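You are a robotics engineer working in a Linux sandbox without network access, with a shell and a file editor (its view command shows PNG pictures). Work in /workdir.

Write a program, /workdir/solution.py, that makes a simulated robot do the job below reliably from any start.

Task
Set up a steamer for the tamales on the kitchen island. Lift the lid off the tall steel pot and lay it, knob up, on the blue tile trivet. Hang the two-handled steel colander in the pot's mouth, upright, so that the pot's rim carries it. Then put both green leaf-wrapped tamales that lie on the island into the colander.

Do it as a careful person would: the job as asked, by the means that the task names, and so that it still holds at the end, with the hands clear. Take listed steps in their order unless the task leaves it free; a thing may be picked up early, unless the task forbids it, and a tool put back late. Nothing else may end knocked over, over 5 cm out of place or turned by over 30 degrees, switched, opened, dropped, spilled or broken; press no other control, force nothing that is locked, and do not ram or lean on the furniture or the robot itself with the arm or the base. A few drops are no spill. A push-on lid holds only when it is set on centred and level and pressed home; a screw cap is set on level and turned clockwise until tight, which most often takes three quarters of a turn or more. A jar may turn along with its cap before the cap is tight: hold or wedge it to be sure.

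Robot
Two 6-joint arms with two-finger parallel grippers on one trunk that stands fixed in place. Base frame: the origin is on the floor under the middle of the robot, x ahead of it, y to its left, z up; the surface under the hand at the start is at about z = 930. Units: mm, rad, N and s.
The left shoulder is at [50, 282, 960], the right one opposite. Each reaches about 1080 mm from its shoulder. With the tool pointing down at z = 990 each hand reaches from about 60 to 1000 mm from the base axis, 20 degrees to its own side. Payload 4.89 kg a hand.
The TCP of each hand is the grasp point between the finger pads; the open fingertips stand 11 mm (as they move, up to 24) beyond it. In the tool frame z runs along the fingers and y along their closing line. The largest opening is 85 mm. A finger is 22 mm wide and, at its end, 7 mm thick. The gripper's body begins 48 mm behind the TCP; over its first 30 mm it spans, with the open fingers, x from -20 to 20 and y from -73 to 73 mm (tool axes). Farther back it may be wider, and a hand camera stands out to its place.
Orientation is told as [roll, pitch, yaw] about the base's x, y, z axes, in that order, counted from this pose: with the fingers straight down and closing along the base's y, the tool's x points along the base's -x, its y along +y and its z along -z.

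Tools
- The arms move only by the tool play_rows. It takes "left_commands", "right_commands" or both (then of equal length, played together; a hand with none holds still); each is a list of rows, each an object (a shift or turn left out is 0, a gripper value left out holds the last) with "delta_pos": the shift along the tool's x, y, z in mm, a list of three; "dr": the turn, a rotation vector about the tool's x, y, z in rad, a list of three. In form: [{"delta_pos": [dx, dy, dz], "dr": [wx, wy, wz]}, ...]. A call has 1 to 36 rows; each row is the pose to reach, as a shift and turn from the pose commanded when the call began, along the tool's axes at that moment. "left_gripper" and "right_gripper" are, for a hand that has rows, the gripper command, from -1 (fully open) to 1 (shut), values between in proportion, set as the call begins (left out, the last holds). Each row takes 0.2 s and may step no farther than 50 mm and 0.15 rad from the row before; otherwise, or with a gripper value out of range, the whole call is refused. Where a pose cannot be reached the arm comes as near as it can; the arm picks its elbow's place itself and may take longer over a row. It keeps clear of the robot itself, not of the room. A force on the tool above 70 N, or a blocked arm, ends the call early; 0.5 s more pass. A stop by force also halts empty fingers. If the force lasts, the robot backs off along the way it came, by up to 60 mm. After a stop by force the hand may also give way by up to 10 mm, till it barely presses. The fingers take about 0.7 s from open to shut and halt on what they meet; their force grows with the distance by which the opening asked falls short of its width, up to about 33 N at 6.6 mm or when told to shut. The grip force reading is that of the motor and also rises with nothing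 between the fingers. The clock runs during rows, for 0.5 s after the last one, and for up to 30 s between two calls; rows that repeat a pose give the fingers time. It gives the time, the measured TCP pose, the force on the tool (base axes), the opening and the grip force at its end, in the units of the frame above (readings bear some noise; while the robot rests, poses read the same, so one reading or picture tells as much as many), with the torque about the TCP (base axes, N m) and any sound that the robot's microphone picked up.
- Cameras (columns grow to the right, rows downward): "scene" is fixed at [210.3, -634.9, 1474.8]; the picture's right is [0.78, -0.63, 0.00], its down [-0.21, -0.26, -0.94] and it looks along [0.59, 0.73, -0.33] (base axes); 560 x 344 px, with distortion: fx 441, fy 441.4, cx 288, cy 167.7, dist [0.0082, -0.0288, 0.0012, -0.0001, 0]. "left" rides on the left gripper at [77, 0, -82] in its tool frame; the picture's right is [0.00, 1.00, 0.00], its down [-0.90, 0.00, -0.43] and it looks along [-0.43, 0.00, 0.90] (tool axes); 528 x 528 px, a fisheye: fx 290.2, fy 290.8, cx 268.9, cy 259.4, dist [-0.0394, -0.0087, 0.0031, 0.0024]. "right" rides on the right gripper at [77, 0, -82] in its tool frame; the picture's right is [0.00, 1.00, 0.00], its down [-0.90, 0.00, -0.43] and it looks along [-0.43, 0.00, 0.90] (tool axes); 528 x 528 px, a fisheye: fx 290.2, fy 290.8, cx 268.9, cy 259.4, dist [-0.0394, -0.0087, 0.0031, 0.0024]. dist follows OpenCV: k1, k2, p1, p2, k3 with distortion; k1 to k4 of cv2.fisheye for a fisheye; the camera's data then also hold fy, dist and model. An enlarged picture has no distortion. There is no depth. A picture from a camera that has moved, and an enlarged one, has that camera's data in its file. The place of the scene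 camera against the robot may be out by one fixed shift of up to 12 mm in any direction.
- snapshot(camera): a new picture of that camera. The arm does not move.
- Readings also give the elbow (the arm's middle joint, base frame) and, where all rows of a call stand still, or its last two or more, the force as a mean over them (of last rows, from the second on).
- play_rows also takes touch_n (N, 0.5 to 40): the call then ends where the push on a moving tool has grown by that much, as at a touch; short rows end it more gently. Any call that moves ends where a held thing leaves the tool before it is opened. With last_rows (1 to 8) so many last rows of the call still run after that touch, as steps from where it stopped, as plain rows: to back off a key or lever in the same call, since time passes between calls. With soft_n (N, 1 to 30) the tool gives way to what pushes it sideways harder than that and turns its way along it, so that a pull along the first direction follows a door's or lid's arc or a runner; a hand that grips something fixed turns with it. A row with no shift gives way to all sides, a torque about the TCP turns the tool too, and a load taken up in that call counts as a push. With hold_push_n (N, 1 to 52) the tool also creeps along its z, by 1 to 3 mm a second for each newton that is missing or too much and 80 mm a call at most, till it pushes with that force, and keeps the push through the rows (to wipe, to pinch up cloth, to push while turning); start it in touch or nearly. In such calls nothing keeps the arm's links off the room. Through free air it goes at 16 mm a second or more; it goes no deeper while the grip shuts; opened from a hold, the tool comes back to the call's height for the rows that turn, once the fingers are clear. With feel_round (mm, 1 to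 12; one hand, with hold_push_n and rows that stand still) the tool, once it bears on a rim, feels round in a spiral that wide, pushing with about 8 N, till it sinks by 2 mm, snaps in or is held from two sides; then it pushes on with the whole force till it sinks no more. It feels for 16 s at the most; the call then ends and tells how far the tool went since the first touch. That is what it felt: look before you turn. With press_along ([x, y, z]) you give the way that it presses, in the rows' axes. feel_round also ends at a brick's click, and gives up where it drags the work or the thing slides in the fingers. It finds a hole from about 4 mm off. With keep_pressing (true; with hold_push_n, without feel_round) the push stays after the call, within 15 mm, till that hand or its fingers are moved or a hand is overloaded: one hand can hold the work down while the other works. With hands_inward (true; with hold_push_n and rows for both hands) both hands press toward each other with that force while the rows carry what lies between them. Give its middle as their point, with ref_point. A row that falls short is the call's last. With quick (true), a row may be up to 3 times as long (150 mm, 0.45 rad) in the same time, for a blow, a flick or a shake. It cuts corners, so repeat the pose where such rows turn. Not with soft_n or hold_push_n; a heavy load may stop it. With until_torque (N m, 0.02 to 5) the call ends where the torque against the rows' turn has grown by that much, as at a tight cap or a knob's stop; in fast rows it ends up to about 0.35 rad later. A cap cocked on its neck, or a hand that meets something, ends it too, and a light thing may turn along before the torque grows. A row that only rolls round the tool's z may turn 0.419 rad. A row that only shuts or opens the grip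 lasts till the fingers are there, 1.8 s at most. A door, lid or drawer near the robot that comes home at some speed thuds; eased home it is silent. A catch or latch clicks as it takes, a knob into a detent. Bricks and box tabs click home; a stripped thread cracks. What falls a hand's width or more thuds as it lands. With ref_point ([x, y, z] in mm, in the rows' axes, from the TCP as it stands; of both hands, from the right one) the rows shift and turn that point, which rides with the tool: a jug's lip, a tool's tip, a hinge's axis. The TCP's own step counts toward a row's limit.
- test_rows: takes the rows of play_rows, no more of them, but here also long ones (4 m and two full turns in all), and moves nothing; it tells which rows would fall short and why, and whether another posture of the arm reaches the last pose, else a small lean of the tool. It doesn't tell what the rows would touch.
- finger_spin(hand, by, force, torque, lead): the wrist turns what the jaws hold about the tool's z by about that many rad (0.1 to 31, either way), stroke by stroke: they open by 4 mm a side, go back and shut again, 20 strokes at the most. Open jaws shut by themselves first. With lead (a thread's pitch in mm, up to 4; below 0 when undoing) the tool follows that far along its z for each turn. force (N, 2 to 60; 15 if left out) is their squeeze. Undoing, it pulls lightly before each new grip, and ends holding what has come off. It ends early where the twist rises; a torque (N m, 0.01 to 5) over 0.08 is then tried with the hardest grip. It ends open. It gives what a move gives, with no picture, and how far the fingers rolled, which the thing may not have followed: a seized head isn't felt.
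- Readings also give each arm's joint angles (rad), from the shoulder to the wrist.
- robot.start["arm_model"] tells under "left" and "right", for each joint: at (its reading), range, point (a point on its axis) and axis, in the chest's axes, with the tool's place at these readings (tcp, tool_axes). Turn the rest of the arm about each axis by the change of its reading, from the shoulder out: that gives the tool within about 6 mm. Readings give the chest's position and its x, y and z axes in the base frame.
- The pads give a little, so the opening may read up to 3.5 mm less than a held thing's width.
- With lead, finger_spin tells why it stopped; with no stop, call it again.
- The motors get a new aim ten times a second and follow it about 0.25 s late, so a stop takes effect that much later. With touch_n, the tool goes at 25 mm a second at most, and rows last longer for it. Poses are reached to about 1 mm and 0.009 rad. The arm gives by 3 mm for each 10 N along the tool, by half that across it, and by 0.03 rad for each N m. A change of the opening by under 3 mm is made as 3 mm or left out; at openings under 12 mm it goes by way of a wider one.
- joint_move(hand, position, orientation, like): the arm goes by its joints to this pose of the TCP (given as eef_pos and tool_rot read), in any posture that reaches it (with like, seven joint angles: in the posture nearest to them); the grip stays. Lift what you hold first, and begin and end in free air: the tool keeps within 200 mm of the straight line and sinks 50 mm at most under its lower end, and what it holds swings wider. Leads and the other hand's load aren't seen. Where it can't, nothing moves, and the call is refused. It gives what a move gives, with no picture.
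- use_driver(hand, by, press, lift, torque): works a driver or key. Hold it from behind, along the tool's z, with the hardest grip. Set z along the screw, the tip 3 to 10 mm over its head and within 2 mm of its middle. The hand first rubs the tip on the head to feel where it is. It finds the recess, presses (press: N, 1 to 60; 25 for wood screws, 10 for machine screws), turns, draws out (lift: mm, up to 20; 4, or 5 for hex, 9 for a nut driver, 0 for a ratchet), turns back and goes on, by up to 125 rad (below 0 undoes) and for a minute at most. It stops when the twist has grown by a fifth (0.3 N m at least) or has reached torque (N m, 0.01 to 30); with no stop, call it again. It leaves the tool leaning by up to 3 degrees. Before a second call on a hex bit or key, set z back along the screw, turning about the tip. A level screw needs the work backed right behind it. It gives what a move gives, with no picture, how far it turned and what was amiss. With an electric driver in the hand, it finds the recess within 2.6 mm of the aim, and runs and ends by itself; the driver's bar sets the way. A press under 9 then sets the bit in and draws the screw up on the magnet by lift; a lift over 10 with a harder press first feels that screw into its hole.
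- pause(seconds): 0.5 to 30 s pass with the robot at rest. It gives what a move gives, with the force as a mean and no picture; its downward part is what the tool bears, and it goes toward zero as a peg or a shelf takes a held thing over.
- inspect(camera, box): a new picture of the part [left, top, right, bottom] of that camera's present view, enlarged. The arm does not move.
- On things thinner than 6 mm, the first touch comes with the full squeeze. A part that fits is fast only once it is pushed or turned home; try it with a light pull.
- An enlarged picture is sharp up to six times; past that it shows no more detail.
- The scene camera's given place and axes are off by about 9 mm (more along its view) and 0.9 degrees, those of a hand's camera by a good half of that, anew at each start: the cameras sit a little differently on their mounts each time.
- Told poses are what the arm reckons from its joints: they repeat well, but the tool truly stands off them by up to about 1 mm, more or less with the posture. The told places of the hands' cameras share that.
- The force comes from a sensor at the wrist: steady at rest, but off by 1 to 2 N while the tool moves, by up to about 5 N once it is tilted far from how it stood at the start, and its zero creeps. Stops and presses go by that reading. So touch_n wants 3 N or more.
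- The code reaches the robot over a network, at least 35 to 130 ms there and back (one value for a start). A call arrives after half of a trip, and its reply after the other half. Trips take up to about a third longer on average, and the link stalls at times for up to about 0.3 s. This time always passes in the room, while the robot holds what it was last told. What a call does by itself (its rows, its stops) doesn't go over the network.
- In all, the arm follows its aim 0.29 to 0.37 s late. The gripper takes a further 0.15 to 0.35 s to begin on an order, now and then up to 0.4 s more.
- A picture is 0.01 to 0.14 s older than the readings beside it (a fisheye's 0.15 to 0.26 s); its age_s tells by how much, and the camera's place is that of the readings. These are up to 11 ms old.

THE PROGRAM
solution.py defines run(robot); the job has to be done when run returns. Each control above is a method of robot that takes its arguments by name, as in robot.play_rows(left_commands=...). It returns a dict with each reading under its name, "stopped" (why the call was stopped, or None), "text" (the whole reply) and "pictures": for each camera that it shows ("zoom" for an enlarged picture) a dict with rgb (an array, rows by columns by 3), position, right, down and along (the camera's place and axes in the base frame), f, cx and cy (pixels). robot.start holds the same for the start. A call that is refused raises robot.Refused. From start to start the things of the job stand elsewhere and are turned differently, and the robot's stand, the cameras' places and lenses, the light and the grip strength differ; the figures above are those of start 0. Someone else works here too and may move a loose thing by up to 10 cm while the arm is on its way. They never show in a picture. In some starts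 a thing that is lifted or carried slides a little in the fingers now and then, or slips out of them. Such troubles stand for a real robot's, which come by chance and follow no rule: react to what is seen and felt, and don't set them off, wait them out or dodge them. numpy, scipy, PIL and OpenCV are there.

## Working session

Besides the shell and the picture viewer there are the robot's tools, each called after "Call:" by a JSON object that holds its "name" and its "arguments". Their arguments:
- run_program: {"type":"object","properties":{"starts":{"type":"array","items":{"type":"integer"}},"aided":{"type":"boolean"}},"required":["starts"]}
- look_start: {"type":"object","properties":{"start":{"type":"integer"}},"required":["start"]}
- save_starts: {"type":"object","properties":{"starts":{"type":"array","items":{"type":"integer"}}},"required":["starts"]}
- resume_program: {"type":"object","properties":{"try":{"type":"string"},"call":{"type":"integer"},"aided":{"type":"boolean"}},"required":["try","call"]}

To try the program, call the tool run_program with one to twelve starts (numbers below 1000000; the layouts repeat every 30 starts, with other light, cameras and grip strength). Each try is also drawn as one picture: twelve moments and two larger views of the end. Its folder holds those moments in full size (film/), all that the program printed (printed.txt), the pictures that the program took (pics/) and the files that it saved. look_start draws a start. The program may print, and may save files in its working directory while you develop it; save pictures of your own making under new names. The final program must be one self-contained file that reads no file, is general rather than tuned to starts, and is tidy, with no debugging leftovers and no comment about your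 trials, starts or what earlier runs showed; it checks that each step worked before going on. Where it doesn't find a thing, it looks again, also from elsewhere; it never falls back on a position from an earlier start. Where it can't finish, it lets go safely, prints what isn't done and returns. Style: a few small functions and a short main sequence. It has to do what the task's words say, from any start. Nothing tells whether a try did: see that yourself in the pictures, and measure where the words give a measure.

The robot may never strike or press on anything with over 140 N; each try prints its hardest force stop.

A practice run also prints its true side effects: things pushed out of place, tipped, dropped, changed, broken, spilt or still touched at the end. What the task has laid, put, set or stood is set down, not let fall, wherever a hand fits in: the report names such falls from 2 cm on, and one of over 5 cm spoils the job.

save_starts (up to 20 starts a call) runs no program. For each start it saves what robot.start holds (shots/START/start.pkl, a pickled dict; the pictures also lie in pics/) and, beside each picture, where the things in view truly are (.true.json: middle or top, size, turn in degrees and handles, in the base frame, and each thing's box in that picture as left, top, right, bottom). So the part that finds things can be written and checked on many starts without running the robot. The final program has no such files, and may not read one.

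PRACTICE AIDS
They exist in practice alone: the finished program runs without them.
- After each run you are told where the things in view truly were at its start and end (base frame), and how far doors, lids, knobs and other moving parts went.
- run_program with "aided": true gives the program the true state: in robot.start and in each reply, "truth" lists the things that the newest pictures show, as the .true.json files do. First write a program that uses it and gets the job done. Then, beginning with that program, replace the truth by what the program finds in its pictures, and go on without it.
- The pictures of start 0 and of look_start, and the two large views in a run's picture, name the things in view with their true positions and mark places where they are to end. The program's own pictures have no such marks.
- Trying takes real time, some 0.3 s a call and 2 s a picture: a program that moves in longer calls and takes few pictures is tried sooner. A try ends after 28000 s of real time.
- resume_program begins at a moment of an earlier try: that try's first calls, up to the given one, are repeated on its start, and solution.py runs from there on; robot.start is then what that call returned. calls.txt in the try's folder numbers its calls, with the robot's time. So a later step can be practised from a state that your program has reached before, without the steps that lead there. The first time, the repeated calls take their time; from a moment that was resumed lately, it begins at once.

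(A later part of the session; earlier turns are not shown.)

View /tmp/m0.png

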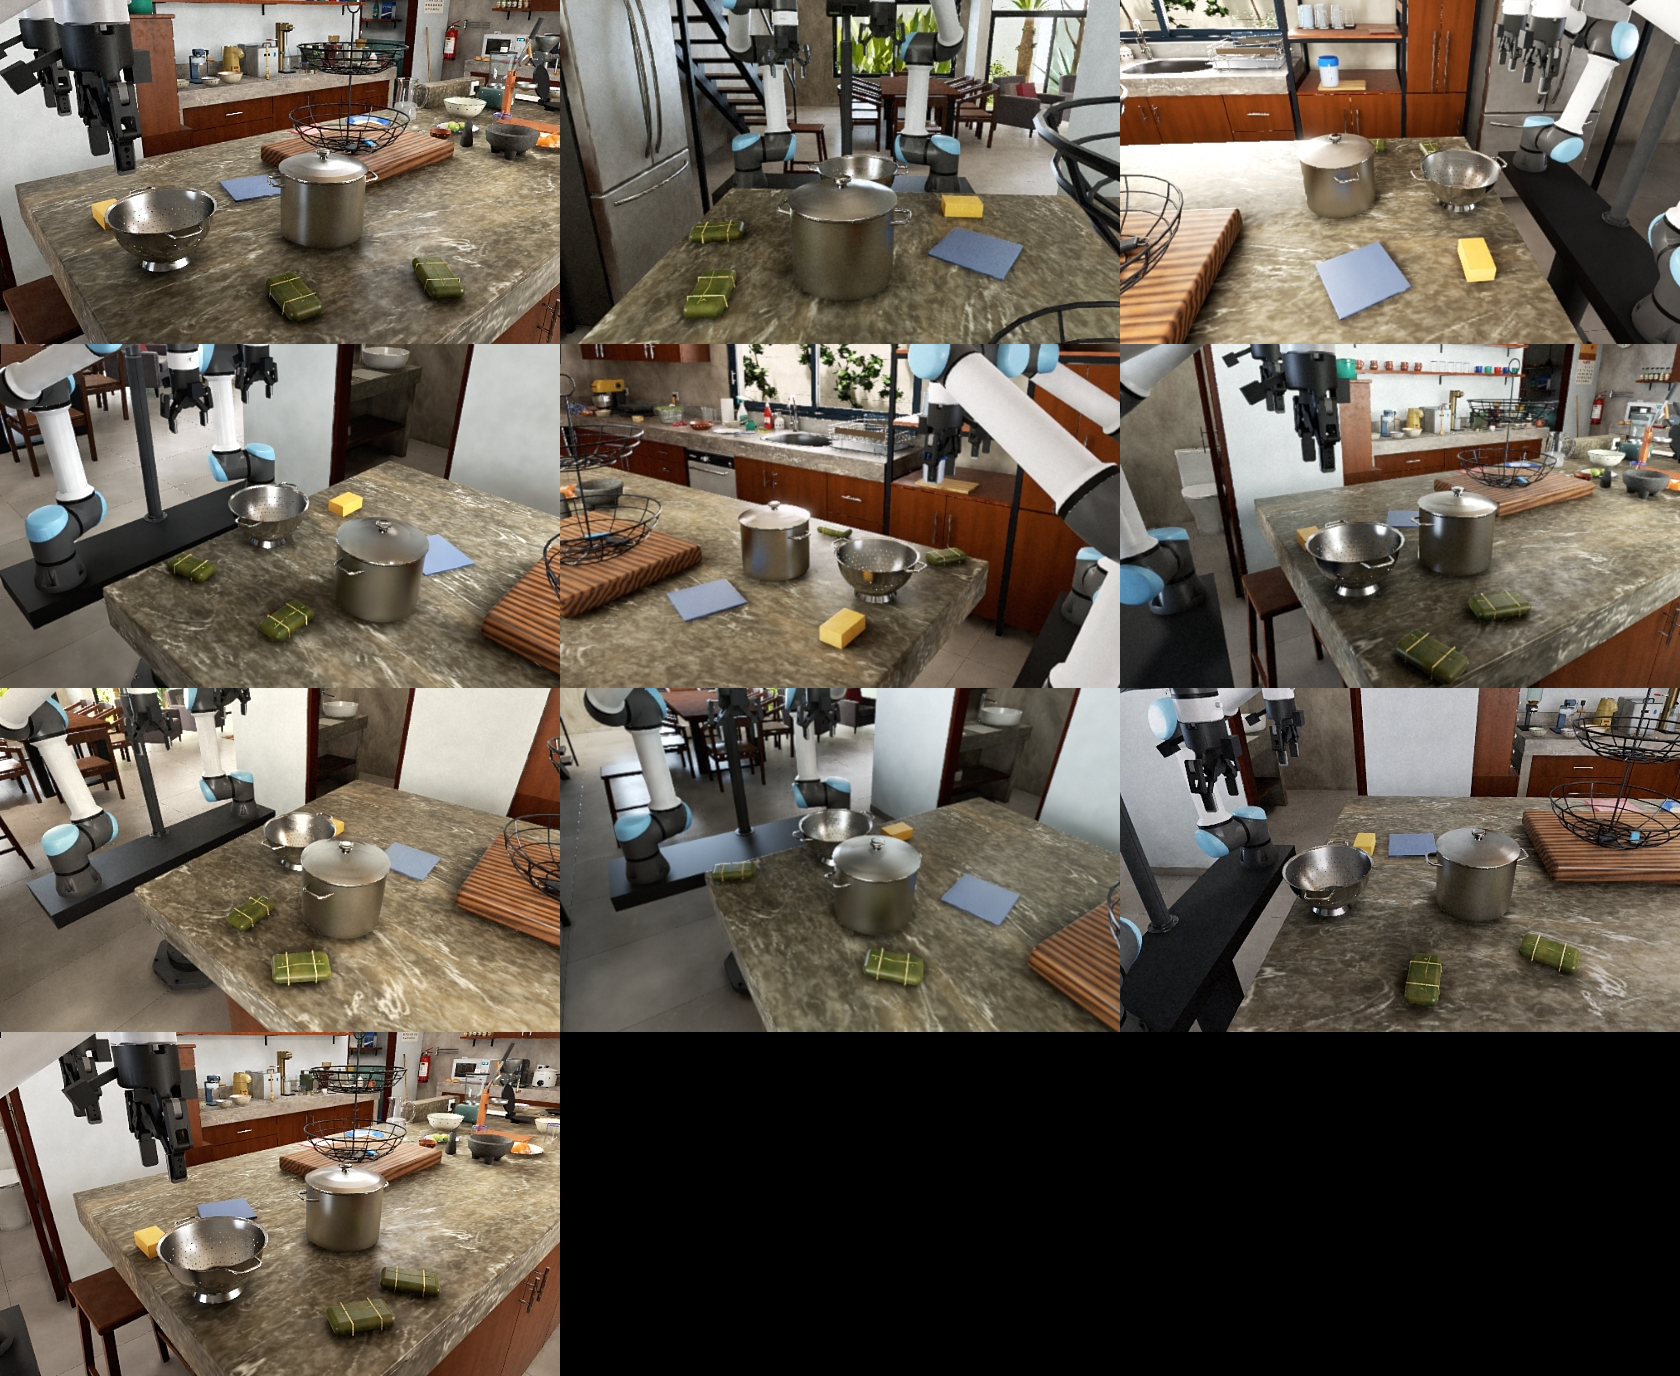

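View /tmp/m1.png

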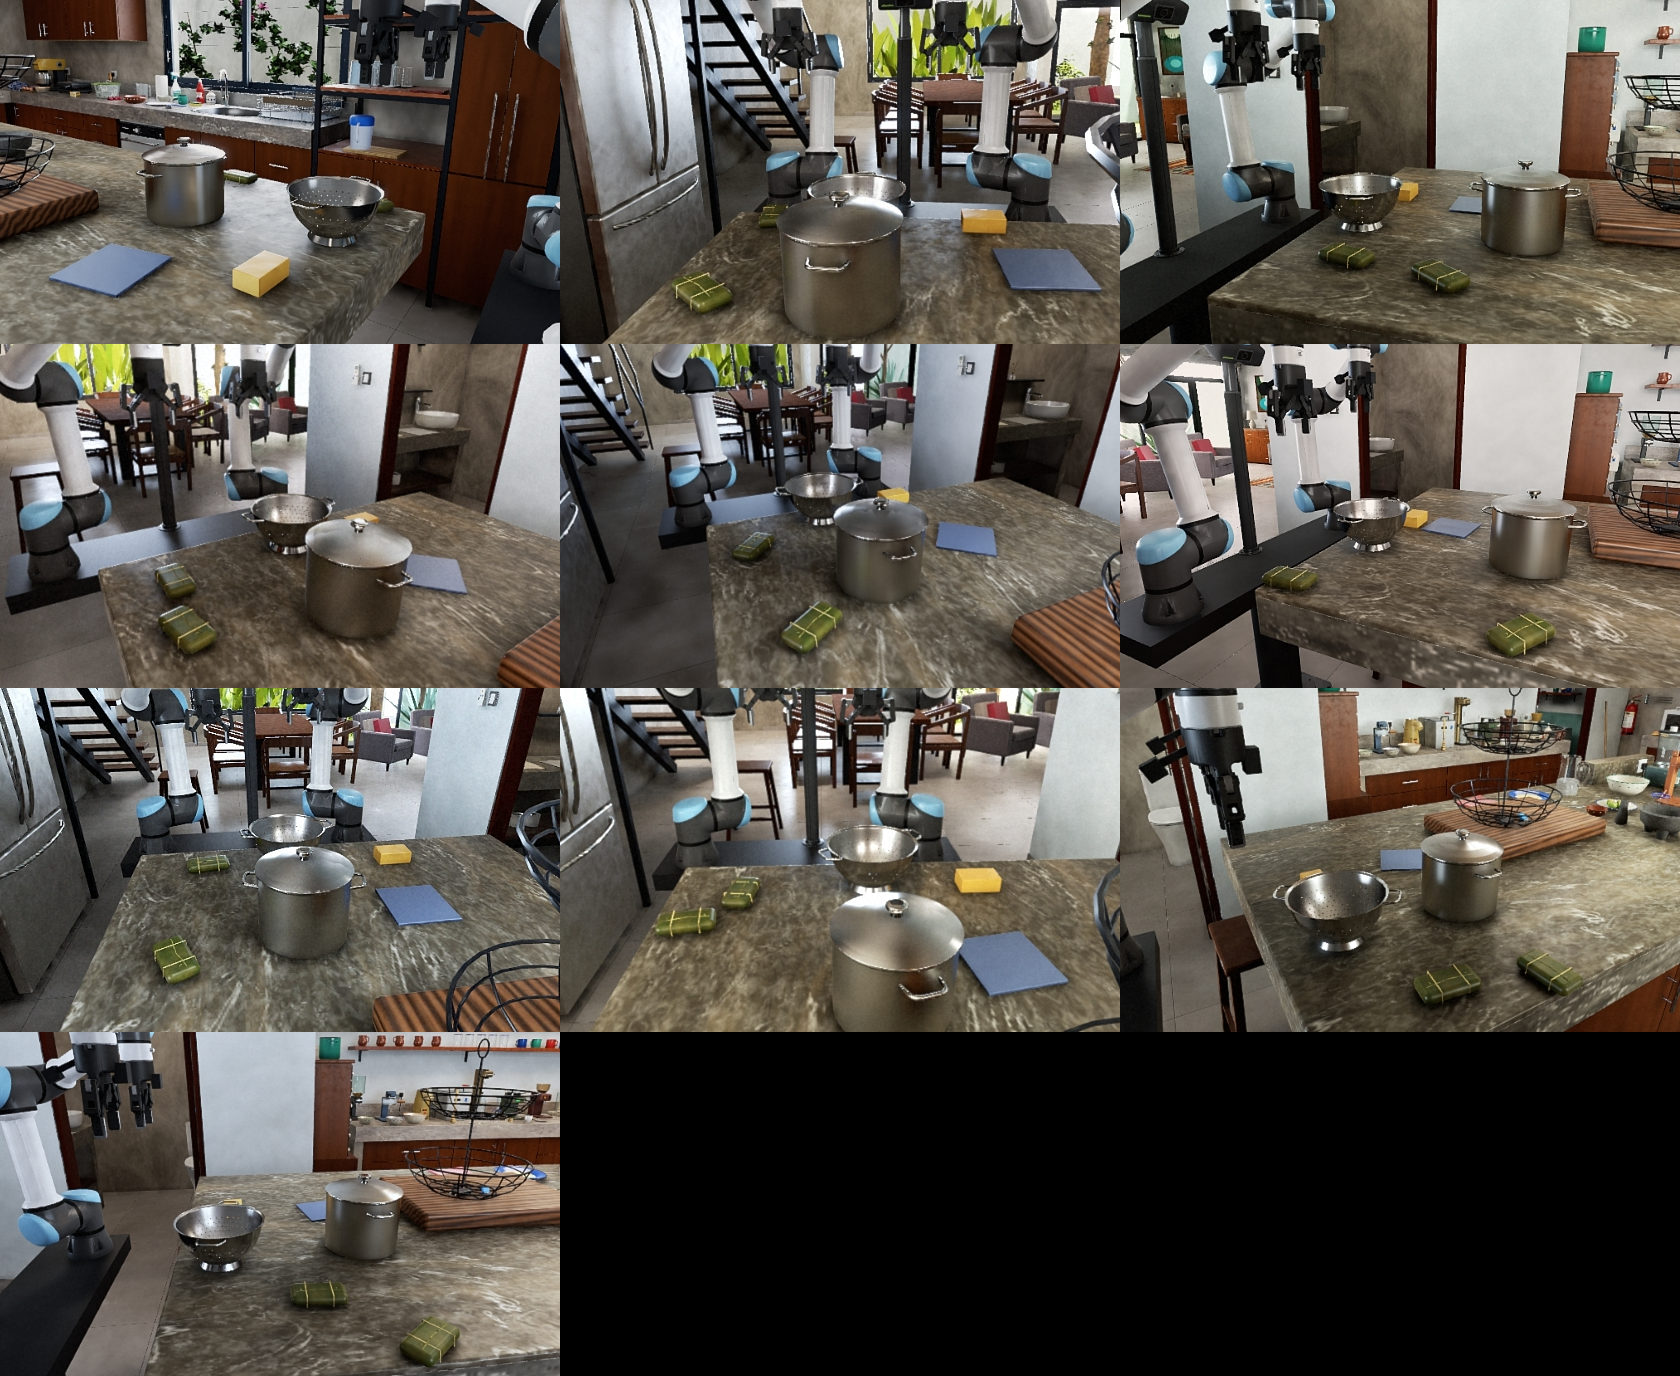

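```bash
cd /workdir; cat > show_truth.py <<'E'
import json,pickle,sys,glob,os
for s in sorted(int(x) for x in os.listdir('shots')):
    st=pickle.load(open(f'shots/{s}/start.pkl','rb'))
    th={}
    for c in ['scene','left','right']:
        for t in json.load(open(f'shots/{s}/pics/000_{c}.true.json'))['things']:
            if 'centre' not in t or 'size' not in t: print('   ??',t); continue
            th.setdefault((t['name'],tuple(t['centre'])),[t,[]])[1].append(c[0])
    print('==',s,st['left_eef_pos'],st['right_eef_pos'],st['pictures']['scene']['position'],st['pictures']['scene']['f'],st['pictures']['left']['f'],st['pictures']['left']['rgb'].shape)
    for k in sorted(th):
        t,c=th[k]
        print('   ',t['name'][-10:].ljust(10),[int(v) for v in t['centre']],[int(v) for v in t['size']],t['yaw'],''.join(c))
E
python3 show_truth.py
```

```text
== 0 [396.7, 260.0, 1303.3] [374.5, -101.1, 1303.2] [ 210.3 -634.9 1474.8] 441.0 290.2 (528, 528, 3)
    colander   [567, 242, 992] [300, 236, 125] -93.0 slr
    pped tamal [688, -66, 944] [130, 70, 28] -102.0 slr
    pped tamal [963, -205, 944] [130, 70, 28] 55.0 slr
    stock pot  [935, 117, 1016] [277, 219, 172] 151.0 slr
    ck pot lid [935, 117, 1123] [221, 221, 54] 151.0 slr
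    ile trivet [959, 465, 934] [170, 170, 8] -104.0 slr
== 1 [360.6, 145.3, 1365.6] [354.8, -156.6, 1303.1] [1640.8  117.9 1408.3] 386.1 290.2 (528, 528, 3)
    colander   [551, 80, 992] [300, 236, 125] 84.0 slr
    pped tamal [768, -266, 944] [130, 70, 28] 102.0 slr
    pped tamal [1014, -179, 944] [130, 70, 28] -174.0 slr
    stock pot  [909, 67, 1016] [277, 219, 172] -100.0 slr
    ck pot lid [909, 67, 1123] [221, 221, 54] -100.0 slr
    ile trivet [803, 373, 934] [170, 170, 8] 147.0 slr
   ?? {'name': 'block of cheese', 'centre': [530.0, 294.0, 950.0], 'corners': [[499.0, 345.0, 959.0], [498.0, 243.0, 949.0], [561.0, 243.0, 961.0], [561.0, 346.0, 940.0]], 'top_z': 970.0, 'box': [337, 237, 376, 282]}
   ?? {'name': 'block of cheese', 'centre': [530.0, 294.0, 950.0], 'corners': [[499.0, 345.0, 959.0], [498.0, 243.0, 949.0], [561.0, 243.0, 961.0], [561.0, 346.0, 940.0]], 'top_z': 970.0, 'box': [341, 246, 402, 287]}
   ?? {'name': 'block of cheese', 'centre': [530.0, 294.0, 950.0], 'corners': [[499.0, 345.0, 959.0], [498.0, 243.0, 949.0], [561.0, 243.0, 961.0], [561.0, 346.0, 940.0]], 'top_z': 970.0, 'box': [471, 268, 511, 304]}
== 2 [375.5, 100.5, 1324.7] [332.2, -201.5, 1303.5] [ 750.   873.3 1544.8] 333.4 290.2 (528, 528, 3)
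    colander   [516, 24, 992] [300, 236, 125] 13.0 slr
    pped tamal [546, -298, 944] [130, 70, 28] 100.0 slr
    pped tamal [788, -363, 944] [130, 70, 28] -5.0 slr
    stock pot  [878, -12, 1016] [277, 219, 172] 108.0 slr
    ck pot lid [878, -12, 1123] [221, 221, 54] 108.0 slr
    ile trivet [806, 311, 934] [170, 170, 8] 115.0 slr
== 3 [355.9, 154.2, 1330.7] [374.4, -101.7, 1303.4] [1409.8 -765.4 1689.1] 468.4 290.2 (528, 528, 3)
    colander   [487, 78, 992] [300, 236, 125] -70.0 slr
    pped tamal [473, -198, 944] [130, 70, 28] -166.0 slr
    pped tamal [808, -157, 944] [130, 70, 28] -87.0 slr
    stock pot  [889, 80, 1016] [277, 219, 172] 86.0 slr
    ck pot lid [889, 80, 1123] [221, 221, 54] 86.0 slr
    ile trivet [889, 361, 934] [170, 170, 8] -23.0 slr
   ?? {'name': 'block of cheese', 'centre': [530.0, 273.0, 950.0], 'corners': [[499.0, 324.0, 959.0], [498.0, 222.0, 949.0], [561.0, 222.0, 961.0], [561.0, 325.0, 940.0]], 'top_z': 970.0, 'box': [260, 264, 305, 305]}
   ?? {'name': 'block of cheese', 'centre': [530.0, 273.0, 950.0], 'corners': [[499.0, 324.0, 959.0], [498.0, 222.0, 949.0], [561.0, 222.0, 961.0], [561.0, 325.0, 940.0]], 'top_z': 970.0, 'box': [285, 258, 344, 297]}
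   ?? {'name': 'block of cheese', 'centre': [530.0, 273.0, 950.0], 'corners': [[499.0, 324.0, 959.0], [498.0, 222.0, 949.0], [561.0, 222.0, 961.0], [561.0, 325.0, 940.0]], 'top_z': 970.0, 'box': [429, 251, 478, 287]}
== 4 [343.4, 180.4, 1344.0] [364.8, -132.2, 1338.9] [ -44.5 1094.5 1592.4] 468.4 290.2 (528, 528, 3)
    colander   [573, 45, 992] [300, 236, 125] 176.0 slr
    pped tamal [493, -282, 944] [130, 70, 28] 56.0 slr
    pped tamal [936, -262, 944] [130, 70, 28] 1.0 slr
    stock pot  [916, 86, 1016] [277, 219, 172] 172.0 slr
    ck pot lid [916, 86, 1123] [221, 221, 54] 172.0 slr
    ile trivet [937, 350, 934] [170, 170, 8] -111.0 slr
== 5 [354.0, 159.1, 1364.5] [337.6, -191.2, 1303.6] [ 165.9 -749.  1413.4] 355.7 290.2 (528, 528, 3)
    colander   [480, 20, 992] [300, 236, 125] 90.0 slr
    pped tamal [485, -302, 944] [130, 70, 28] -72.0 slr
    pped tamal [710, -251, 944] [130, 70, 28] -17.0 slr
    stock pot  [778, 0, 1016] [277, 219, 172] -1.0 slr
    ck pot lid [778, 0, 1123] [221, 221, 54] -1.0 slr
    ile trivet [837, 351, 934] [170, 170, 8] -122.0 slr
== 6 [354.6, 157.4, 1359.5] [354.1, -158.6, 1303.1] [1330.2 -650.9 1552. ] 332.4 290.2 (528, 528, 3)
    colander   [710, 92, 992] [300, 236, 125] -92.0 slr
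    pped tamal [786, -207, 944] [130, 70, 28] 91.0 slr
    pped tamal [1006, -262, 944] [130, 70, 28] -135.0 slr
    stock pot  [963, -39, 1016] [277, 219, 172] 91.0 slr
    ck pot lid [963, -39, 1123] [221, 221, 54] 91.0 slr
    ile trivet [992, 328, 934] [170, 170, 8] 91.0 slr
== 7 [343.1, 183.2, 1303.2] [377.6, -88.9, 1338.5] [1394.7 -355.7 1565.8] 348.7 290.2 (528, 528, 3)
    colander   [501, 153, 992] [300, 236, 125] 95.0 slr
    pped tamal [437, -180, 944] [130, 70, 28] 68.0 slr
    pped tamal [995, 18, 944] [130, 70, 28] 45.0 slr
    stock pot  [799, 100, 1016] [277, 219, 172] 90.0 slr
    ck pot lid [799, 100, 1123] [221, 221, 54] 90.0 slr
    ile trivet [918, 402, 934] [170, 170, 8] -162.0 slr
   ?? {'name': 'block of cheese', 'centre': [530.0, 286.0, 950.0], 'corners': [[499.0, 337.0, 959.0], [498.0, 235.0, 949.0], [561.0, 235.0, 961.0], [561.0, 338.0, 940.0]], 'top_z': 970.0, 'box': [233, 145, 255, 168]}
   ?? {'name': 'block of cheese', 'centre': [530.0, 286.0, 950.0], 'corners': [[499.0, 337.0, 959.0], [498.0, 235.0, 949.0], [561.0, 235.0, 961.0], [561.0, 338.0, 940.0]], 'top_z': 970.0, 'box': [327, 253, 390, 295]}
   ?? {'name': 'block of cheese', 'centre': [530.0, 286.0, 950.0], 'corners': [[499.0, 337.0, 959.0], [498.0, 235.0, 949.0], [561.0, 235.0, 961.0], [561.0, 338.0, 940.0]], 'top_z': 970.0, 'box': [459, 264, 505, 300]}
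== 8 [366.7, 127.0, 1303.0] [338.3, -190.3, 1303.2] [ 729.  -875.5 1564.8] 365.1 290.2 (528, 528, 3)
    colander   [488, -37, 992] [300, 236, 125] -88.0 slr
    pped tamal [748, -312, 944] [130, 70, 28] -96.0 slr
    pped tamal [1038, -225, 944] [130, 70, 28] 154.0 slr
    stock pot  [885, -6, 1016] [277, 219, 172] 10.0 slr
    ck pot lid [885, -6, 1123] [221, 221, 54] 10.0 slr
    ile trivet [699, 318, 934] [170, 170, 8] 4.0 slr
== 9 [352.9, 160.4, 1343.1] [377.1, -93.8, 1303.1] [ 187.5 -580.7 1455.7] 372.7 290.2 (528, 528, 3)
    colander   [536, 93, 992] [300, 236, 125] 89.0 slr
    pped tamal [692, -199, 944] [130, 70, 28] -27.0 slr
    pped tamal [870, -197, 944] [130, 70, 28] -57.0 slr
    stock pot  [940, 73, 1016] [277, 219, 172] 164.0 slr
    ck pot lid [940, 73, 1123] [221, 221, 54] 164.0 slr
    ile trivet [769, 438, 934] [170, 170, 8] -19.0 slr
   ?? {'name': 'block of cheese', 'centre': [530.0, 243.0, 950.0], 'corners': [[499.0, 294.0, 959.0], [498.0, 192.0, 949.0], [561.0, 192.0, 961.0], [561.0, 295.0, 940.0]], 'top_z': 970.0, 'box': [232, 251, 290, 297]}
   ?? {'name': 'block of cheese', 'centre': [530.0, 243.0, 950.0], 'corners': [[499.0, 294.0, 959.0], [498.0, 192.0, 949.0], [561.0, 192.0, 961.0], [561.0, 295.0, 940.0]], 'top_z': 970.0, 'box': [302, 249, 365, 290]}
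   ?? {'name': 'block of cheese', 'centre': [530.0, 243.0, 950.0], 'corners': [[499.0, 294.0, 959.0], [498.0, 192.0, 949.0], [561.0, 192.0, 961.0], [561.0, 295.0, 940.0]], 'top_z': 970.0, 'box': [431, 260, 479, 295]}
== 10 [367.0, 125.2, 1332.1] [343.9, -178.9, 1338.3] [  79.5  867.8 1374.6] 424.6 290.2 (528, 528, 3)
    colander   [518, -39, 992] [300, 236, 125] 86.0 slr
    pped tamal [525, -313, 944] [130, 70, 28] 161.0 slr
    pped tamal [1022, -283, 944] [130, 70, 28] 0.0 slr
    stock pot  [921, 72, 1016] [277, 219, 172] -94.0 slr
    ck pot lid [921, 72, 1123] [221, 221, 54] -94.0 slr
    ile trivet [810, 383, 934] [170, 170, 8] -78.0 slr
   ?? {'name': 'block of cheese', 'centre': [433.0, 220.0, 950.0], 'corners': [[402.0, 271.0, 959.0], [401.0, 168.0, 949.0], [464.0, 169.0, 961.0], [465.0, 272.0, 940.0]], 'top_z': 970.0, 'box': [401, 209, 446, 234]}
   ?? {'name': 'block of cheese', 'centre': [433.0, 220.0, 950.0], 'corners': [[402.0, 271.0, 959.0], [401.0, 168.0, 949.0], [464.0, 169.0, 961.0], [465.0, 272.0, 940.0]], 'top_z': 970.0, 'box': [287, 196, 354, 240]}
   ?? {'name': 'block of cheese', 'centre': [433.0, 220.0, 950.0], 'corners': [[402.0, 271.0, 959.0], [401.0, 168.0, 949.0], [464.0, 169.0, 961.0], [465.0, 272.0, 940.0]], 'top_z': 970.0, 'box': [475, 204, 521, 242]}
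== 11 [367.3, 126.2, 1336.1] [383.2, -280.3, 1335.0] [1546.6   57.4 1407.5] 451.2 290.2 (528, 528, 3)
    colander   [504, -94, 992] [300, 236, 125] -3.0 slr
    pped tamal [431, -336, 944] [130, 70, 28] -171.0 slr
    pped tamal [828, -355, 944] [130, 70, 28] -126.0 slr
    stock pot  [824, -79, 1016] [277, 219, 172] 179.0 slr
    ck pot lid [824, -79, 1123] [221, 221, 54] 179.0 slr
    ile trivet [644, 314, 934] [170, 170, 8] -176.0 slr
== 12 [354.7, 158.8, 1324.3] [362.7, -138.9, 1356.6] [ 1079.3 -1106.   1389.7] 468.4 290.2 (528, 528, 3)
    colander   [552, 83, 992] [300, 236, 125] 110.0 slr
    pped tamal [619, -166, 944] [130, 70, 28] 168.0 slr
    pped tamal [856, -204, 944] [130, 70, 28] 145.0 slr
    stock pot  [1005, 82, 1016] [277, 219, 172] -178.0 slr
    ck pot lid [1005, 82, 1123] [221, 221, 54] -178.0 slr
    ile trivet [850, 365, 934] [170, 170, 8] 90.0 slr
== 13 [345.6, 177.2, 1303.1] [369.3, -119.8, 1303.6] [1367.1 -347.7 1458.3] 370.0 290.2 (528, 528, 3)
    colander   [513, 209, 992] [300, 236, 125] 90.0 slr
    pped tamal [552, -155, 944] [130, 70, 28] 2.0 slr
    pped tamal [740, -188, 944] [130, 70, 28] 12.0 slr
    stock pot  [850, 158, 1016] [277, 219, 172] 178.0 slr
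    ck pot lid [850, 158, 1123] [221, 221, 54] 178.0 slr
    ile trivet [837, 445, 934] [170, 170, 8] 133.0 slr
   ?? {'name': 'block of cheese', 'centre': [481.0, 320.0, 950.0], 'corners': [[450.0, 371.0, 959.0], [449.0, 268.0, 949.0], [512.0, 269.0, 961.0], [513.0, 372.0, 940.0]], 'top_z': 970.0, 'box': [317, 143, 349, 158]}
   ?? {'name': 'block of cheese', 'centre': [481.0, 320.0, 950.0], 'corners': [[450.0, 371.0, 959.0], [449.0, 268.0, 949.0], [512.0, 269.0, 961.0], [513.0, 372.0, 940.0]], 'top_z': 970.0, 'box': [337, 226, 400, 269]}
   ?? {'name': 'block of cheese', 'centre': [481.0, 320.0, 950.0], 'corners': [[450.0, 371.0, 959.0], [449.0, 268.0, 949.0], [512.0, 269.0, 961.0], [513.0, 372.0, 940.0]], 'top_z': 970.0, 'box': [444, 230, 493, 268]}
== 14 [362.3, 139.7, 1325.6] [372.1, -111.7, 1326.2] [1564.1 -299.1 1468.2] 342.0 290.2 (528, 528, 3)
    colander   [511, 20, 992] [300, 236, 125] 90.0 slr
    pped tamal [646, -232, 944] [130, 70, 28] 139.0 slr
    pped tamal [1018, -167, 944] [130, 70, 28] -57.0 slr
    stock pot  [906, 41, 1016] [277, 219, 172] 175.0 slr
    ck pot lid [906, 41, 1123] [221, 221, 54] 175.0 slr
    ile trivet [827, 385, 934] [170, 170, 8] 51.0 slr
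   ?? {'name': 'block of cheese', 'centre': [530.0, 237.0, 950.0], 'corners': [[499.0, 288.0, 959.0], [498.0, 185.0, 949.0], [561.0, 186.0, 961.0], [562.0, 289.0, 940.0]], 'top_z': 970.0, 'box': [283, 165, 307, 184]}
   ?? {'name': 'block of cheese', 'centre': [530.0, 237.0, 950.0], 'corners': [[499.0, 288.0, 959.0], [498.0, 185.0, 949.0], [561.0, 186.0, 961.0], [562.0, 289.0, 940.0]], 'top_z': 970.0, 'box': [294, 249, 354, 289]}
   ?? {'name': 'block of cheese', 'centre': [530.0, 237.0, 950.0], 'corners': [[499.0, 288.0, 959.0], [498.0, 185.0, 949.0], [561.0, 186.0, 961.0], [562.0, 289.0, 940.0]], 'top_z': 970.0, 'box': [475, 248, 513, 283]}
== 15 [363.6, 135.1, 1353.0] [401.0, -253.7, 1303.3] [1028.3 -983.4 1359.9] 358.7 290.2 (528, 528, 3)
    colander   [490, -27, 992] [300, 236, 125] -92.0 slr
    pped tamal [430, -347, 944] [130, 70, 28] 3.0 slr
    pped tamal [992, -348, 944] [130, 70, 28] -125.0 slr
    stock pot  [965, 15, 1016] [277, 219, 172] -8.0 slr
    ck pot lid [965, 15, 1123] [221, 221, 54] -8.0 slr
    ile trivet [677, 239, 934] [170, 170, 8] 83.0 slr
== 16 [354.9, 156.6, 1355.9] [362.1, -139.0, 1303.0] [1581.5  -74.7 1492.8] 377.5 290.2 (528, 528, 3)
    colander   [499, 80, 992] [300, 236, 125] 100.0 slr
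    pped tamal [504, -175, 944] [130, 70, 28] -82.0 slr
    pped tamal [942, -223, 944] [130, 70, 28] 25.0 slr
    stock pot  [871, 66, 1016] [277, 219, 172] 80.0 slr
    ck pot lid [871, 66, 1123] [221, 221, 54] 80.0 slr
    ile trivet [800, 387, 934] [170, 170, 8] 90.0 slr
== 17 [349.4, 168.7, 1303.6] [378.1, -84.1, 1345.9] [1568.    43.2 1528.8] 446.5 290.2 (528, 528, 3)
    colander   [501, 172, 992] [300, 236, 125] 117.0 slr
    pped tamal [553, -169, 944] [130, 70, 28] -8.0 slr
    pped tamal [682, -273, 944] [130, 70, 28] -81.0 slr
    stock pot  [957, 163, 1016] [277, 219, 172] -166.0 slr
    ck pot lid [957, 163, 1123] [221, 221, 54] -166.0 slr
    ile trivet [845, 418, 934] [170, 170, 8] 100.0 slr
== 18 [369.9, 117.3, 1303.6] [364.4, -133.0, 1303.3] [ 309.1 -768.3 1507.1] 406.1 290.2 (528, 528, 3)
    colander   [586, 48, 992] [300, 236, 125] 145.0 slr
    pped tamal [706, -235, 944] [130, 70, 28] 173.0 slr
    pped tamal [913, -312, 944] [130, 70, 28] 95.0 slr
    stock pot  [934, 32, 1016] [277, 219, 172] -91.0 slr
    ck pot lid [934, 32, 1123] [221, 221, 54] -91.0 slr
    ile trivet [953, 369, 934] [170, 170, 8] -116.0 slr
== 19 [368.2, 123.0, 1302.7] [357.9, -149.8, 1332.1] [ 598.2 -955.1 1456.6] 391.8 290.2 (528, 528, 3)
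    colander   [550, 35, 992] [300, 236, 125] -99.0 slr
    pped tamal [777, -178, 944] [130, 70, 28] 176.0 slr
    pped tamal [960, -362, 944] [130, 70, 28] -143.0 slr
    stock pot  [958, 82, 1016] [277, 219, 172] -83.0 slr
    ck pot lid [958, 82, 1123] [221, 221, 54] -83.0 slr
    ile trivet [914, 368, 934] [170, 170, 8] -169.0 slr
```

```bash
cd /workdir; cat > solution.py <<'E'
import numpy as np, pickle, time
def run(robot):
    tr=robot.start['truth']
    print(type(tr), tr if not isinstance(tr,list) else tr[:7])
    out={}
    r=robot.snapshot(camera='scene'); print(r['text']); print(r.keys(), r['pictures'].keys())
    for name,box in dict(lid=[345,150,465,230],col=[190,160,295,240],tam=[285,250,360,300],knob=[385,152,425,180], rim=[190,165,230,200]).items():
        r=robot.inspect(camera='scene',box=box)
        p=r['pictures']['zoom']; out[name]=p
        print(name,{k:(v if k!='rgb' else v.shape) for k,v in p.items()}, r['clock'] if 'clock' in r else None)
    r=robot.play_rows(left_commands=[{'delta_pos':[0,0,-10],'dr':[0,0,0.1]}])
    print(r['text']); print(r.keys(), r['pictures'].keys())
    r=robot.test_rows(left_commands=[{'delta_pos':[-600,0,100],'dr':[0,0,0]}])
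    print(r)
    r=robot.test_rows(left_commands=[{'delta_pos':[-100,0,100],'dr':[0,0,0]}])
    print(r)
    r=robot.joint_move(hand='left',position=[500,300,1350],orientation=[0,0,2.5]); print(r['text'])
    r=robot.snapshot(camera='left'); print(r['text'])
    r=robot.pause(seconds=0.5); print(r['text'])
    pickle.dump(out,open('zooms.pkl','wb'))
E
```

```text
(no output)
```

Call:
{"name": "run_program", "arguments": {"starts": [12], "aided": true}}

```text
start 12: the program ran to its end; ended at 6 s after 12 calls; force stops 0; side effects: none; picture: runs/002_start12/film.png
truly, at the start (base frame, mm): stock pot lid middle [1005.0, 82.0, 1123.0], turned -178.0 degrees; tile trivet middle [850.0, 365.0, 934.0], turned 90.0 degrees; colander middle [552.0, 83.0, 992.0], turned 110.0 degrees; stock pot middle [1005.0, 82.0, 1016.0], turned -178.0 degrees; leaf-wrapped tamal middle [619.0, -166.0, 944.0], turned 168.0 degrees; leaf-wrapped tamal middle [856.0, -204.0, 944.0], turned 145.0 degrees
truly, at the end (base frame, mm): stock pot lid middle [1005.0, 82.0, 1123.0], turned -178.0 degrees; tile trivet middle [850.0, 365.0, 934.0], turned 90.0 degrees; colander middle [552.0, 83.0, 992.0], turned 110.0 degrees; stock pot middle [1005.0, 82.0, 1016.0], turned -178.0 degrees; leaf-wrapped tamal middle [619.0, -166.0, 944.0], turned 168.0 degrees; leaf-wrapped tamal middle [856.0, -204.0, 944.0], turned 145.0 degrees; block of cheese middle [580.0, 405.0, 950.0]
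name': 'stock pot lid', 'centre': [1005.0, 82.0, 1123.0], 'size': [221.0, 221.0, 54.0], 'yaw': -178.0, 'tilt': 0, 'foot_top_z': [1096.0, 1150.0], 'handles': [[1005.0, 82.0, 1145.0]]}, {'name': 'tile trivet', 'centre': [850.0, 365.0, 934.0], 'size': [170.0, 170.0, 8.0], 'yaw': 90.0, 'tilt': 0, 'foot_top_z': [930.0, 938.0]}, {'name': 'colander', 'centre': [552.0, 83.0, 992.0], 'size': [300.0, 236.0, 125.0], 'yaw': 110.0, 'tilt': 0, 'foot_top_z': [930.0, 1055.0], 'handles': [[501.0, 221.0, 1051.0], [603.0, -55.0, 1051.0]]}, {'name': 'stock pot', 'centre': [1005.0, 82.0, 1016.0], 'size': [277.0, 219.0, 172.0], 'yaw': -178.0, 'tilt': 0, 'foot_top_z': [930.0, 1102.0], 'handles': [[870.0, 77.0, 1075.0], [1140.0, 87.0, 1075.0]]}, {'name': 'leaf-wrapped tamal', 'centre': [619.0, -166.0, 944.0], 'size': [130.0, 70.0, 28.0], 'yaw': 168.0, 'tilt': 0, 'foot_top_z': [930.0, 958.0]}, {'name': 'leaf-wrapped tamal', 'centre': [856.0, -204.0, 944.0], 'size': [130.0, 70.0, 28.0], 'yaw': 145.0, 'tilt': 0, 'foot_top_z': [930.0, 958.0]}], 'pictures': {}}
clock: 4.5
left_eef_pos: [499.9, 299.8, 1350.2]
left_tool_rot: [0.002, 0.002, 2.497]
left_wrist_force: [0.4, -0.5, 0.0]
left_moment: [0.08, 0.06, -0.02]
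left_width: 85.1
left_finger_force: 0.0
left_joint angles: [-0.033, 0.005, 0.0, 1.009, 1.016, 1.569, 2.464]
left_elbow: [63.1, 413.0, 1384.9]
right_eef_pos: [362.9, -138.9, 1356.6]
right_tool_rot: [0.0, 0.0, 0.0]
right_wrist_force: [-0.1, 0.0, 0.0]
right_moment: [0.0, -0.02, -0.01]
right_width: 85.1
right_finger_force: 0.0
right_joint angles: [0.419, -0.087, 0.0, 1.079, 0.991, 1.571, 0.419]
right_elbow: [23.0, -429.0, 1383.0]
chest position: [0.1, 0.1, 960.1]
chest axes: [[1.0, 0.0, -0.0001], [0.0, 1.0, 0.0], [0.0001, 0.0, 1.0]]
taken
clock: 5.6
left_eef_pos: [499.9, 299.8, 1350.2]
left_tool_rot: [0.0, 0.002, 2.496]
left_wrist_force: [0.3, -0.6, 0.1]
left_mean force: [0.21, -0.58, 0.1]
left_moment: [0.09, 0.04, -0.02]
left_width: 85.1
left_finger_force: 0.0
left_joint angles: [-0.033, 0.007, 0.0, 1.009, 1.016, 1.569, 2.463]
left_elbow: [63.1, 413.0, 1384.9]
right_eef_pos: [362.7, -138.9, 1356.6]
right_tool_rot: [0.0, 0.0, 0.0]
right_wrist_force: [-0.2, -0.2, 0.2]
right_mean force: [-0.25, -0.06, 0.13]
right_moment: [0.03, -0.03, -0.01]
right_width: 85.1
right_finger_force: 0.0
right_joint angles: [0.419, -0.087, 0.0, 1.079, 0.991, 1.571, 0.419]
right_elbow: [23.0, -429.0, 1383.0]
chest position: [-0.0, 0.1, 960.1]
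chest axes: [[1.0, 0.0, 0.0], [0.0, 1.0, 0.0], [0.0, 0.0, 1.0]]
```

```bash
cd /workdir; ls -R runs/002_start12 | head -60; cat runs/002_start12/calls.txt; grep -v -E '^(left|right|chest)_? ?' runs/002_start12/printed.txt | cut -c1-900
```

```text
runs/002_start12:
calls.txt
film
film.png
pics
printed.txt
solution.py
zooms.pkl

runs/002_start12/film:
00_0s.png
01_0s.png
02_0s.png
03_0s.png
04_0s.png
05_0s.png
06_6s.png
07_6s.png
08_6s.png
09_6s.png
10_6s.png
11_6s.png

runs/002_start12/pics:
000_left.json
000_left.png
000_right.json
000_right.png
000_scene.json
000_scene.png
001_scene.json
001_scene.png
002_zoom.json
002_zoom.png
003_zoom.json
003_zoom.png
004_zoom.json
004_zoom.png
005_zoom.json
005_zoom.png
006_zoom.json
006_zoom.png
011_left.json
011_left.png
1 0.1 s snapshot
2 0.1 s inspect
3 0.1 s inspect
4 0.2 s inspect
5 0.2 s inspect
6 0.3 s inspect
7 1.1 s play_rows
8 1.2 s test_rows
9 1.2 s test_rows
10 4.5 s joint_move
11 4.5 s snapshot
12 5.6 s pause
<class 'list'> [{'name': 'stock pot lid', 'centre': [1005.0, 82.0, 1123.0], 'size': [221.0, 221.0, 54.0], 'yaw': -178.0, 'tilt': 0, 'foot_top_z': [1096.0, 1150.0], 'handles': [[1005.0, 82.0, 1145.0]]}, {'name': 'tile trivet', 'centre': [850.0, 365.0, 934.0], 'size': [170.0, 170.0, 8.0], 'yaw': 90.0, 'tilt': 0, 'foot_top_z': [930.0, 938.0]}, {'name': 'colander', 'centre': [552.0, 83.0, 992.0], 'size': [300.0, 236.0, 125.0], 'yaw': 110.0, 'tilt': 0, 'foot_top_z': [930.0, 1055.0], 'handles': [[501.0, 221.0, 1051.0], [603.0, -55.0, 1051.0]]}, {'name': 'stock pot', 'centre': [1005.0, 82.0, 1016.0], 'size': [277.0, 219.0, 172.0], 'yaw': -178.0, 'tilt': 0, 'foot_top_z': [930.0, 1102.0], 'handles': [[870.0, 77.0, 1075.0], [1140.0, 87.0, 1075.0]]}, {'name': 'leaf-wrapped tamal', 'centre': [619.0, -166.0, 944.0], 'size':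 [130.0, 70.0, 28.0], 'yaw': 168.0, 'tilt': 0, 'foot_top_z': [930.0, 958.0]}, 
taken
dict_keys(['stopped', 'text', 'taken', 'truth', 'pictures']) dict_keys(['scene'])
lid {'position': array([ 1079.3, -1106. ,  1389.7]), 'right': array([0.9555, 0.295 , 0.    ]), 'down': array([ 0.0623, -0.2019, -0.9774]), 'along': array([-0.2883,  0.9339, -0.2113]), 'f': 2013.2, 'cx': -222.7, 'cy': 76.1, 'age_s': 0.091, 'rgb': (344, 560, 3)} None
col {'position': array([ 1079.3, -1106. ,  1389.7]), 'right': array([0.9555, 0.295 , 0.    ]), 'down': array([ 0.0623, -0.2019, -0.9774]), 'along': array([-0.2883,  0.9339, -0.2113]), 'f': 2015.3, 'cx': 475.6, 'cy': 33.1, 'age_s': 0.074, 'rgb': (344, 560, 3)} None
tam {'position': array([ 1079.3, -1106. ,  1389.7]), 'right': array([0.9555, 0.295 , 0.    ]), 'down': array([ 0.0623, -0.2019, -0.9774]), 'along': array([-0.2883,  0.9339, -0.2113]), 'f': 3230.5, 'cx': 42.4, 'cy': -566.8, 'age_s': 0.091, 'rgb': (344, 560, 3)} None
knob {'position': array([ 1079.3, -1106. ,  1389.7]), 'right': array([0.9555, 0.295 , 0.    ]), 'down': array([ 0.0623, -0.2019, -0.9774]), 'along': array([-0.2883,  0.9339, -0.2113]), 'f': 5750.4, 'cx': -1155.6, 'cy': 193.4, 'age_s': 0.074, 'rgb': (344, 560, 3)} None
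rim {'position': array([ 1079.3, -1106. ,  1389.7]), 'right': array([0.9555, 0.295 , 0.    ]), 'down': array([ 0.0623, -0.2019, -0.9774]), 'along': array([-0.2883,  0.9339, -0.2113]), 'f': 4603.1, 'cx': 1045.8, 'cy': 26.5, 'age_s': 0.081, 'rgb': (344, 560, 3)} None
clock: 1.1
dict_keys(['stopped', 'text', 'clock', 'left_eef_pos', 'left_tool_rot', 'left_wrist_force', 'left_moment', 'left_width', 'left_finger_force', 'left_joint angles', 'left_elbow', 'right_eef_pos', 'right_tool_rot', 'right_wrist_force', 'right_moment', 'right_width', 'right_finger_force', 'right_joint angles', 'right_elbow', "left joints allow a turn about the tool's z of", 'chest position', 'chest axes', 'truth', 'pictures']) dict_keys([])
{'stopped': None, 'text': 'left hand would fall short: row 1 (row 1: joint 3 at its end (1 is at the shoulder); short by 247.0 mm and 0.0 rad; no clear posture reaches the last pose from here)', 'left hand would fall short': 'row 1 (row 1: joint 3 at its end (1 is at the shoulder); short by 247.0 mm and 0.0 rad; no clear posture reaches the last pose from here)', 'truth': [{'name': 'stock pot lid', 'centre': [1005.0, 82.0, 1123.0], 'size': [221.0, 221.0, 54.0], 'yaw': -178.0, 'tilt': 0, 'foot_top_z': [1096.0, 1150.0], 'handles': [[1005.0, 82.0, 1145.0]]}, {'name': 'tile trivet', 'centre': [850.0, 365.0, 934.0], 'size': [170.0, 170.0, 8.0], 'yaw': 90.0, 'tilt': 0, 'foot_top_z': [930.0, 938.0]}, {'name': 'colander', 'centre': [552.0, 83.0, 992.0], 'size': [300.0, 236.0, 125.0], 'yaw': 110.0, 'tilt': 0, 'foot_top_z': [930.0, 1055.0], 'handles': [[501.0, 221.0, 1051.0], [603.0, -55.0, 1051.0
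{'stopped': None, 'text': 'every row is in reach', 'every row is in reach': '', 'truth': [{'name': 'stock pot lid', 'centre': [1005.0, 82.0, 1123.0], 'size': [221.0, 221.0, 54.0], 'yaw': -178.0, 'tilt': 0, 'foot_top_z': [1096.0, 1150.0], 'handles': [[1005.0, 82.0, 1145.0]]}, {'name': 'tile trivet', 'centre': [850.0, 365.0, 934.0], 'size': [170.0, 170.0, 8.0], 'yaw': 90.0, 'tilt': 0, 'foot_top_z': [930.0, 938.0]}, {'name': 'colander', 'centre': [552.0, 83.0, 992.0], 'size': [300.0, 236.0, 125.0], 'yaw': 110.0, 'tilt': 0, 'foot_top_z': [930.0, 1055.0], 'handles': [[501.0, 221.0, 1051.0], [603.0, -55.0, 1051.0]]}, {'name': 'stock pot', 'centre': [1005.0, 82.0, 1016.0], 'size': [277.0, 219.0, 172.0], 'yaw': -178.0, 'tilt': 0, 'foot_top_z': [930.0, 1102.0], 'handles': [[870.0, 77.0, 1075.0], [1140.0, 87.0, 1075.0]]}, {'name': 'leaf-wrapped tamal', 'centre': [619.0, -166.0, 944.0], 'size': [13
clock: 4.5
taken
clock: 5.6
```

```bash
cd /workdir; cat > mont.py <<'E'
import sys
from PIL import Image
def mont(files,out,cols=3,scale=1.0):
    ims=[Image.open(f).convert('RGB') if isinstance(f,str) else Image.fromarray(f) for f in files]
    ims=[i.resize((int(i.width*scale),int(i.height*scale)),Image.LANCZOS) for i in ims]
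    w=max(i.width for i in ims);h=max(i.height for i in ims)
    M=Image.new('RGB',(w*cols,h*((len(ims)+cols-1)//cols)))
    for k,i in enumerate(ims): M.paste(i,((k%cols)*w,(k//cols)*h))
    M.save(out)
if __name__=='__main__':
    mont(sys.argv[4:],sys.argv[1],int(sys.argv[2]),float(sys.argv[3]))
E
python3 mont.py /tmp/a.png 3 1 runs/002_start12/pics/00[2-6]_zoom.png runs/002_start12/pics/011_left.png; grep "joints allow" runs/002_start12/printed.txt | cut -c1-200
```

```text
left joints allow a turn about the tool's z of: [3.316, -2.793]
dict_keys(['stopped', 'text', 'clock', 'left_eef_pos', 'left_tool_rot', 'left_wrist_force', 'left_moment', 'left_width', 'left_finger_force', 'left_joint angles', 'left_elbow', 'right_eef_pos', 'right
```

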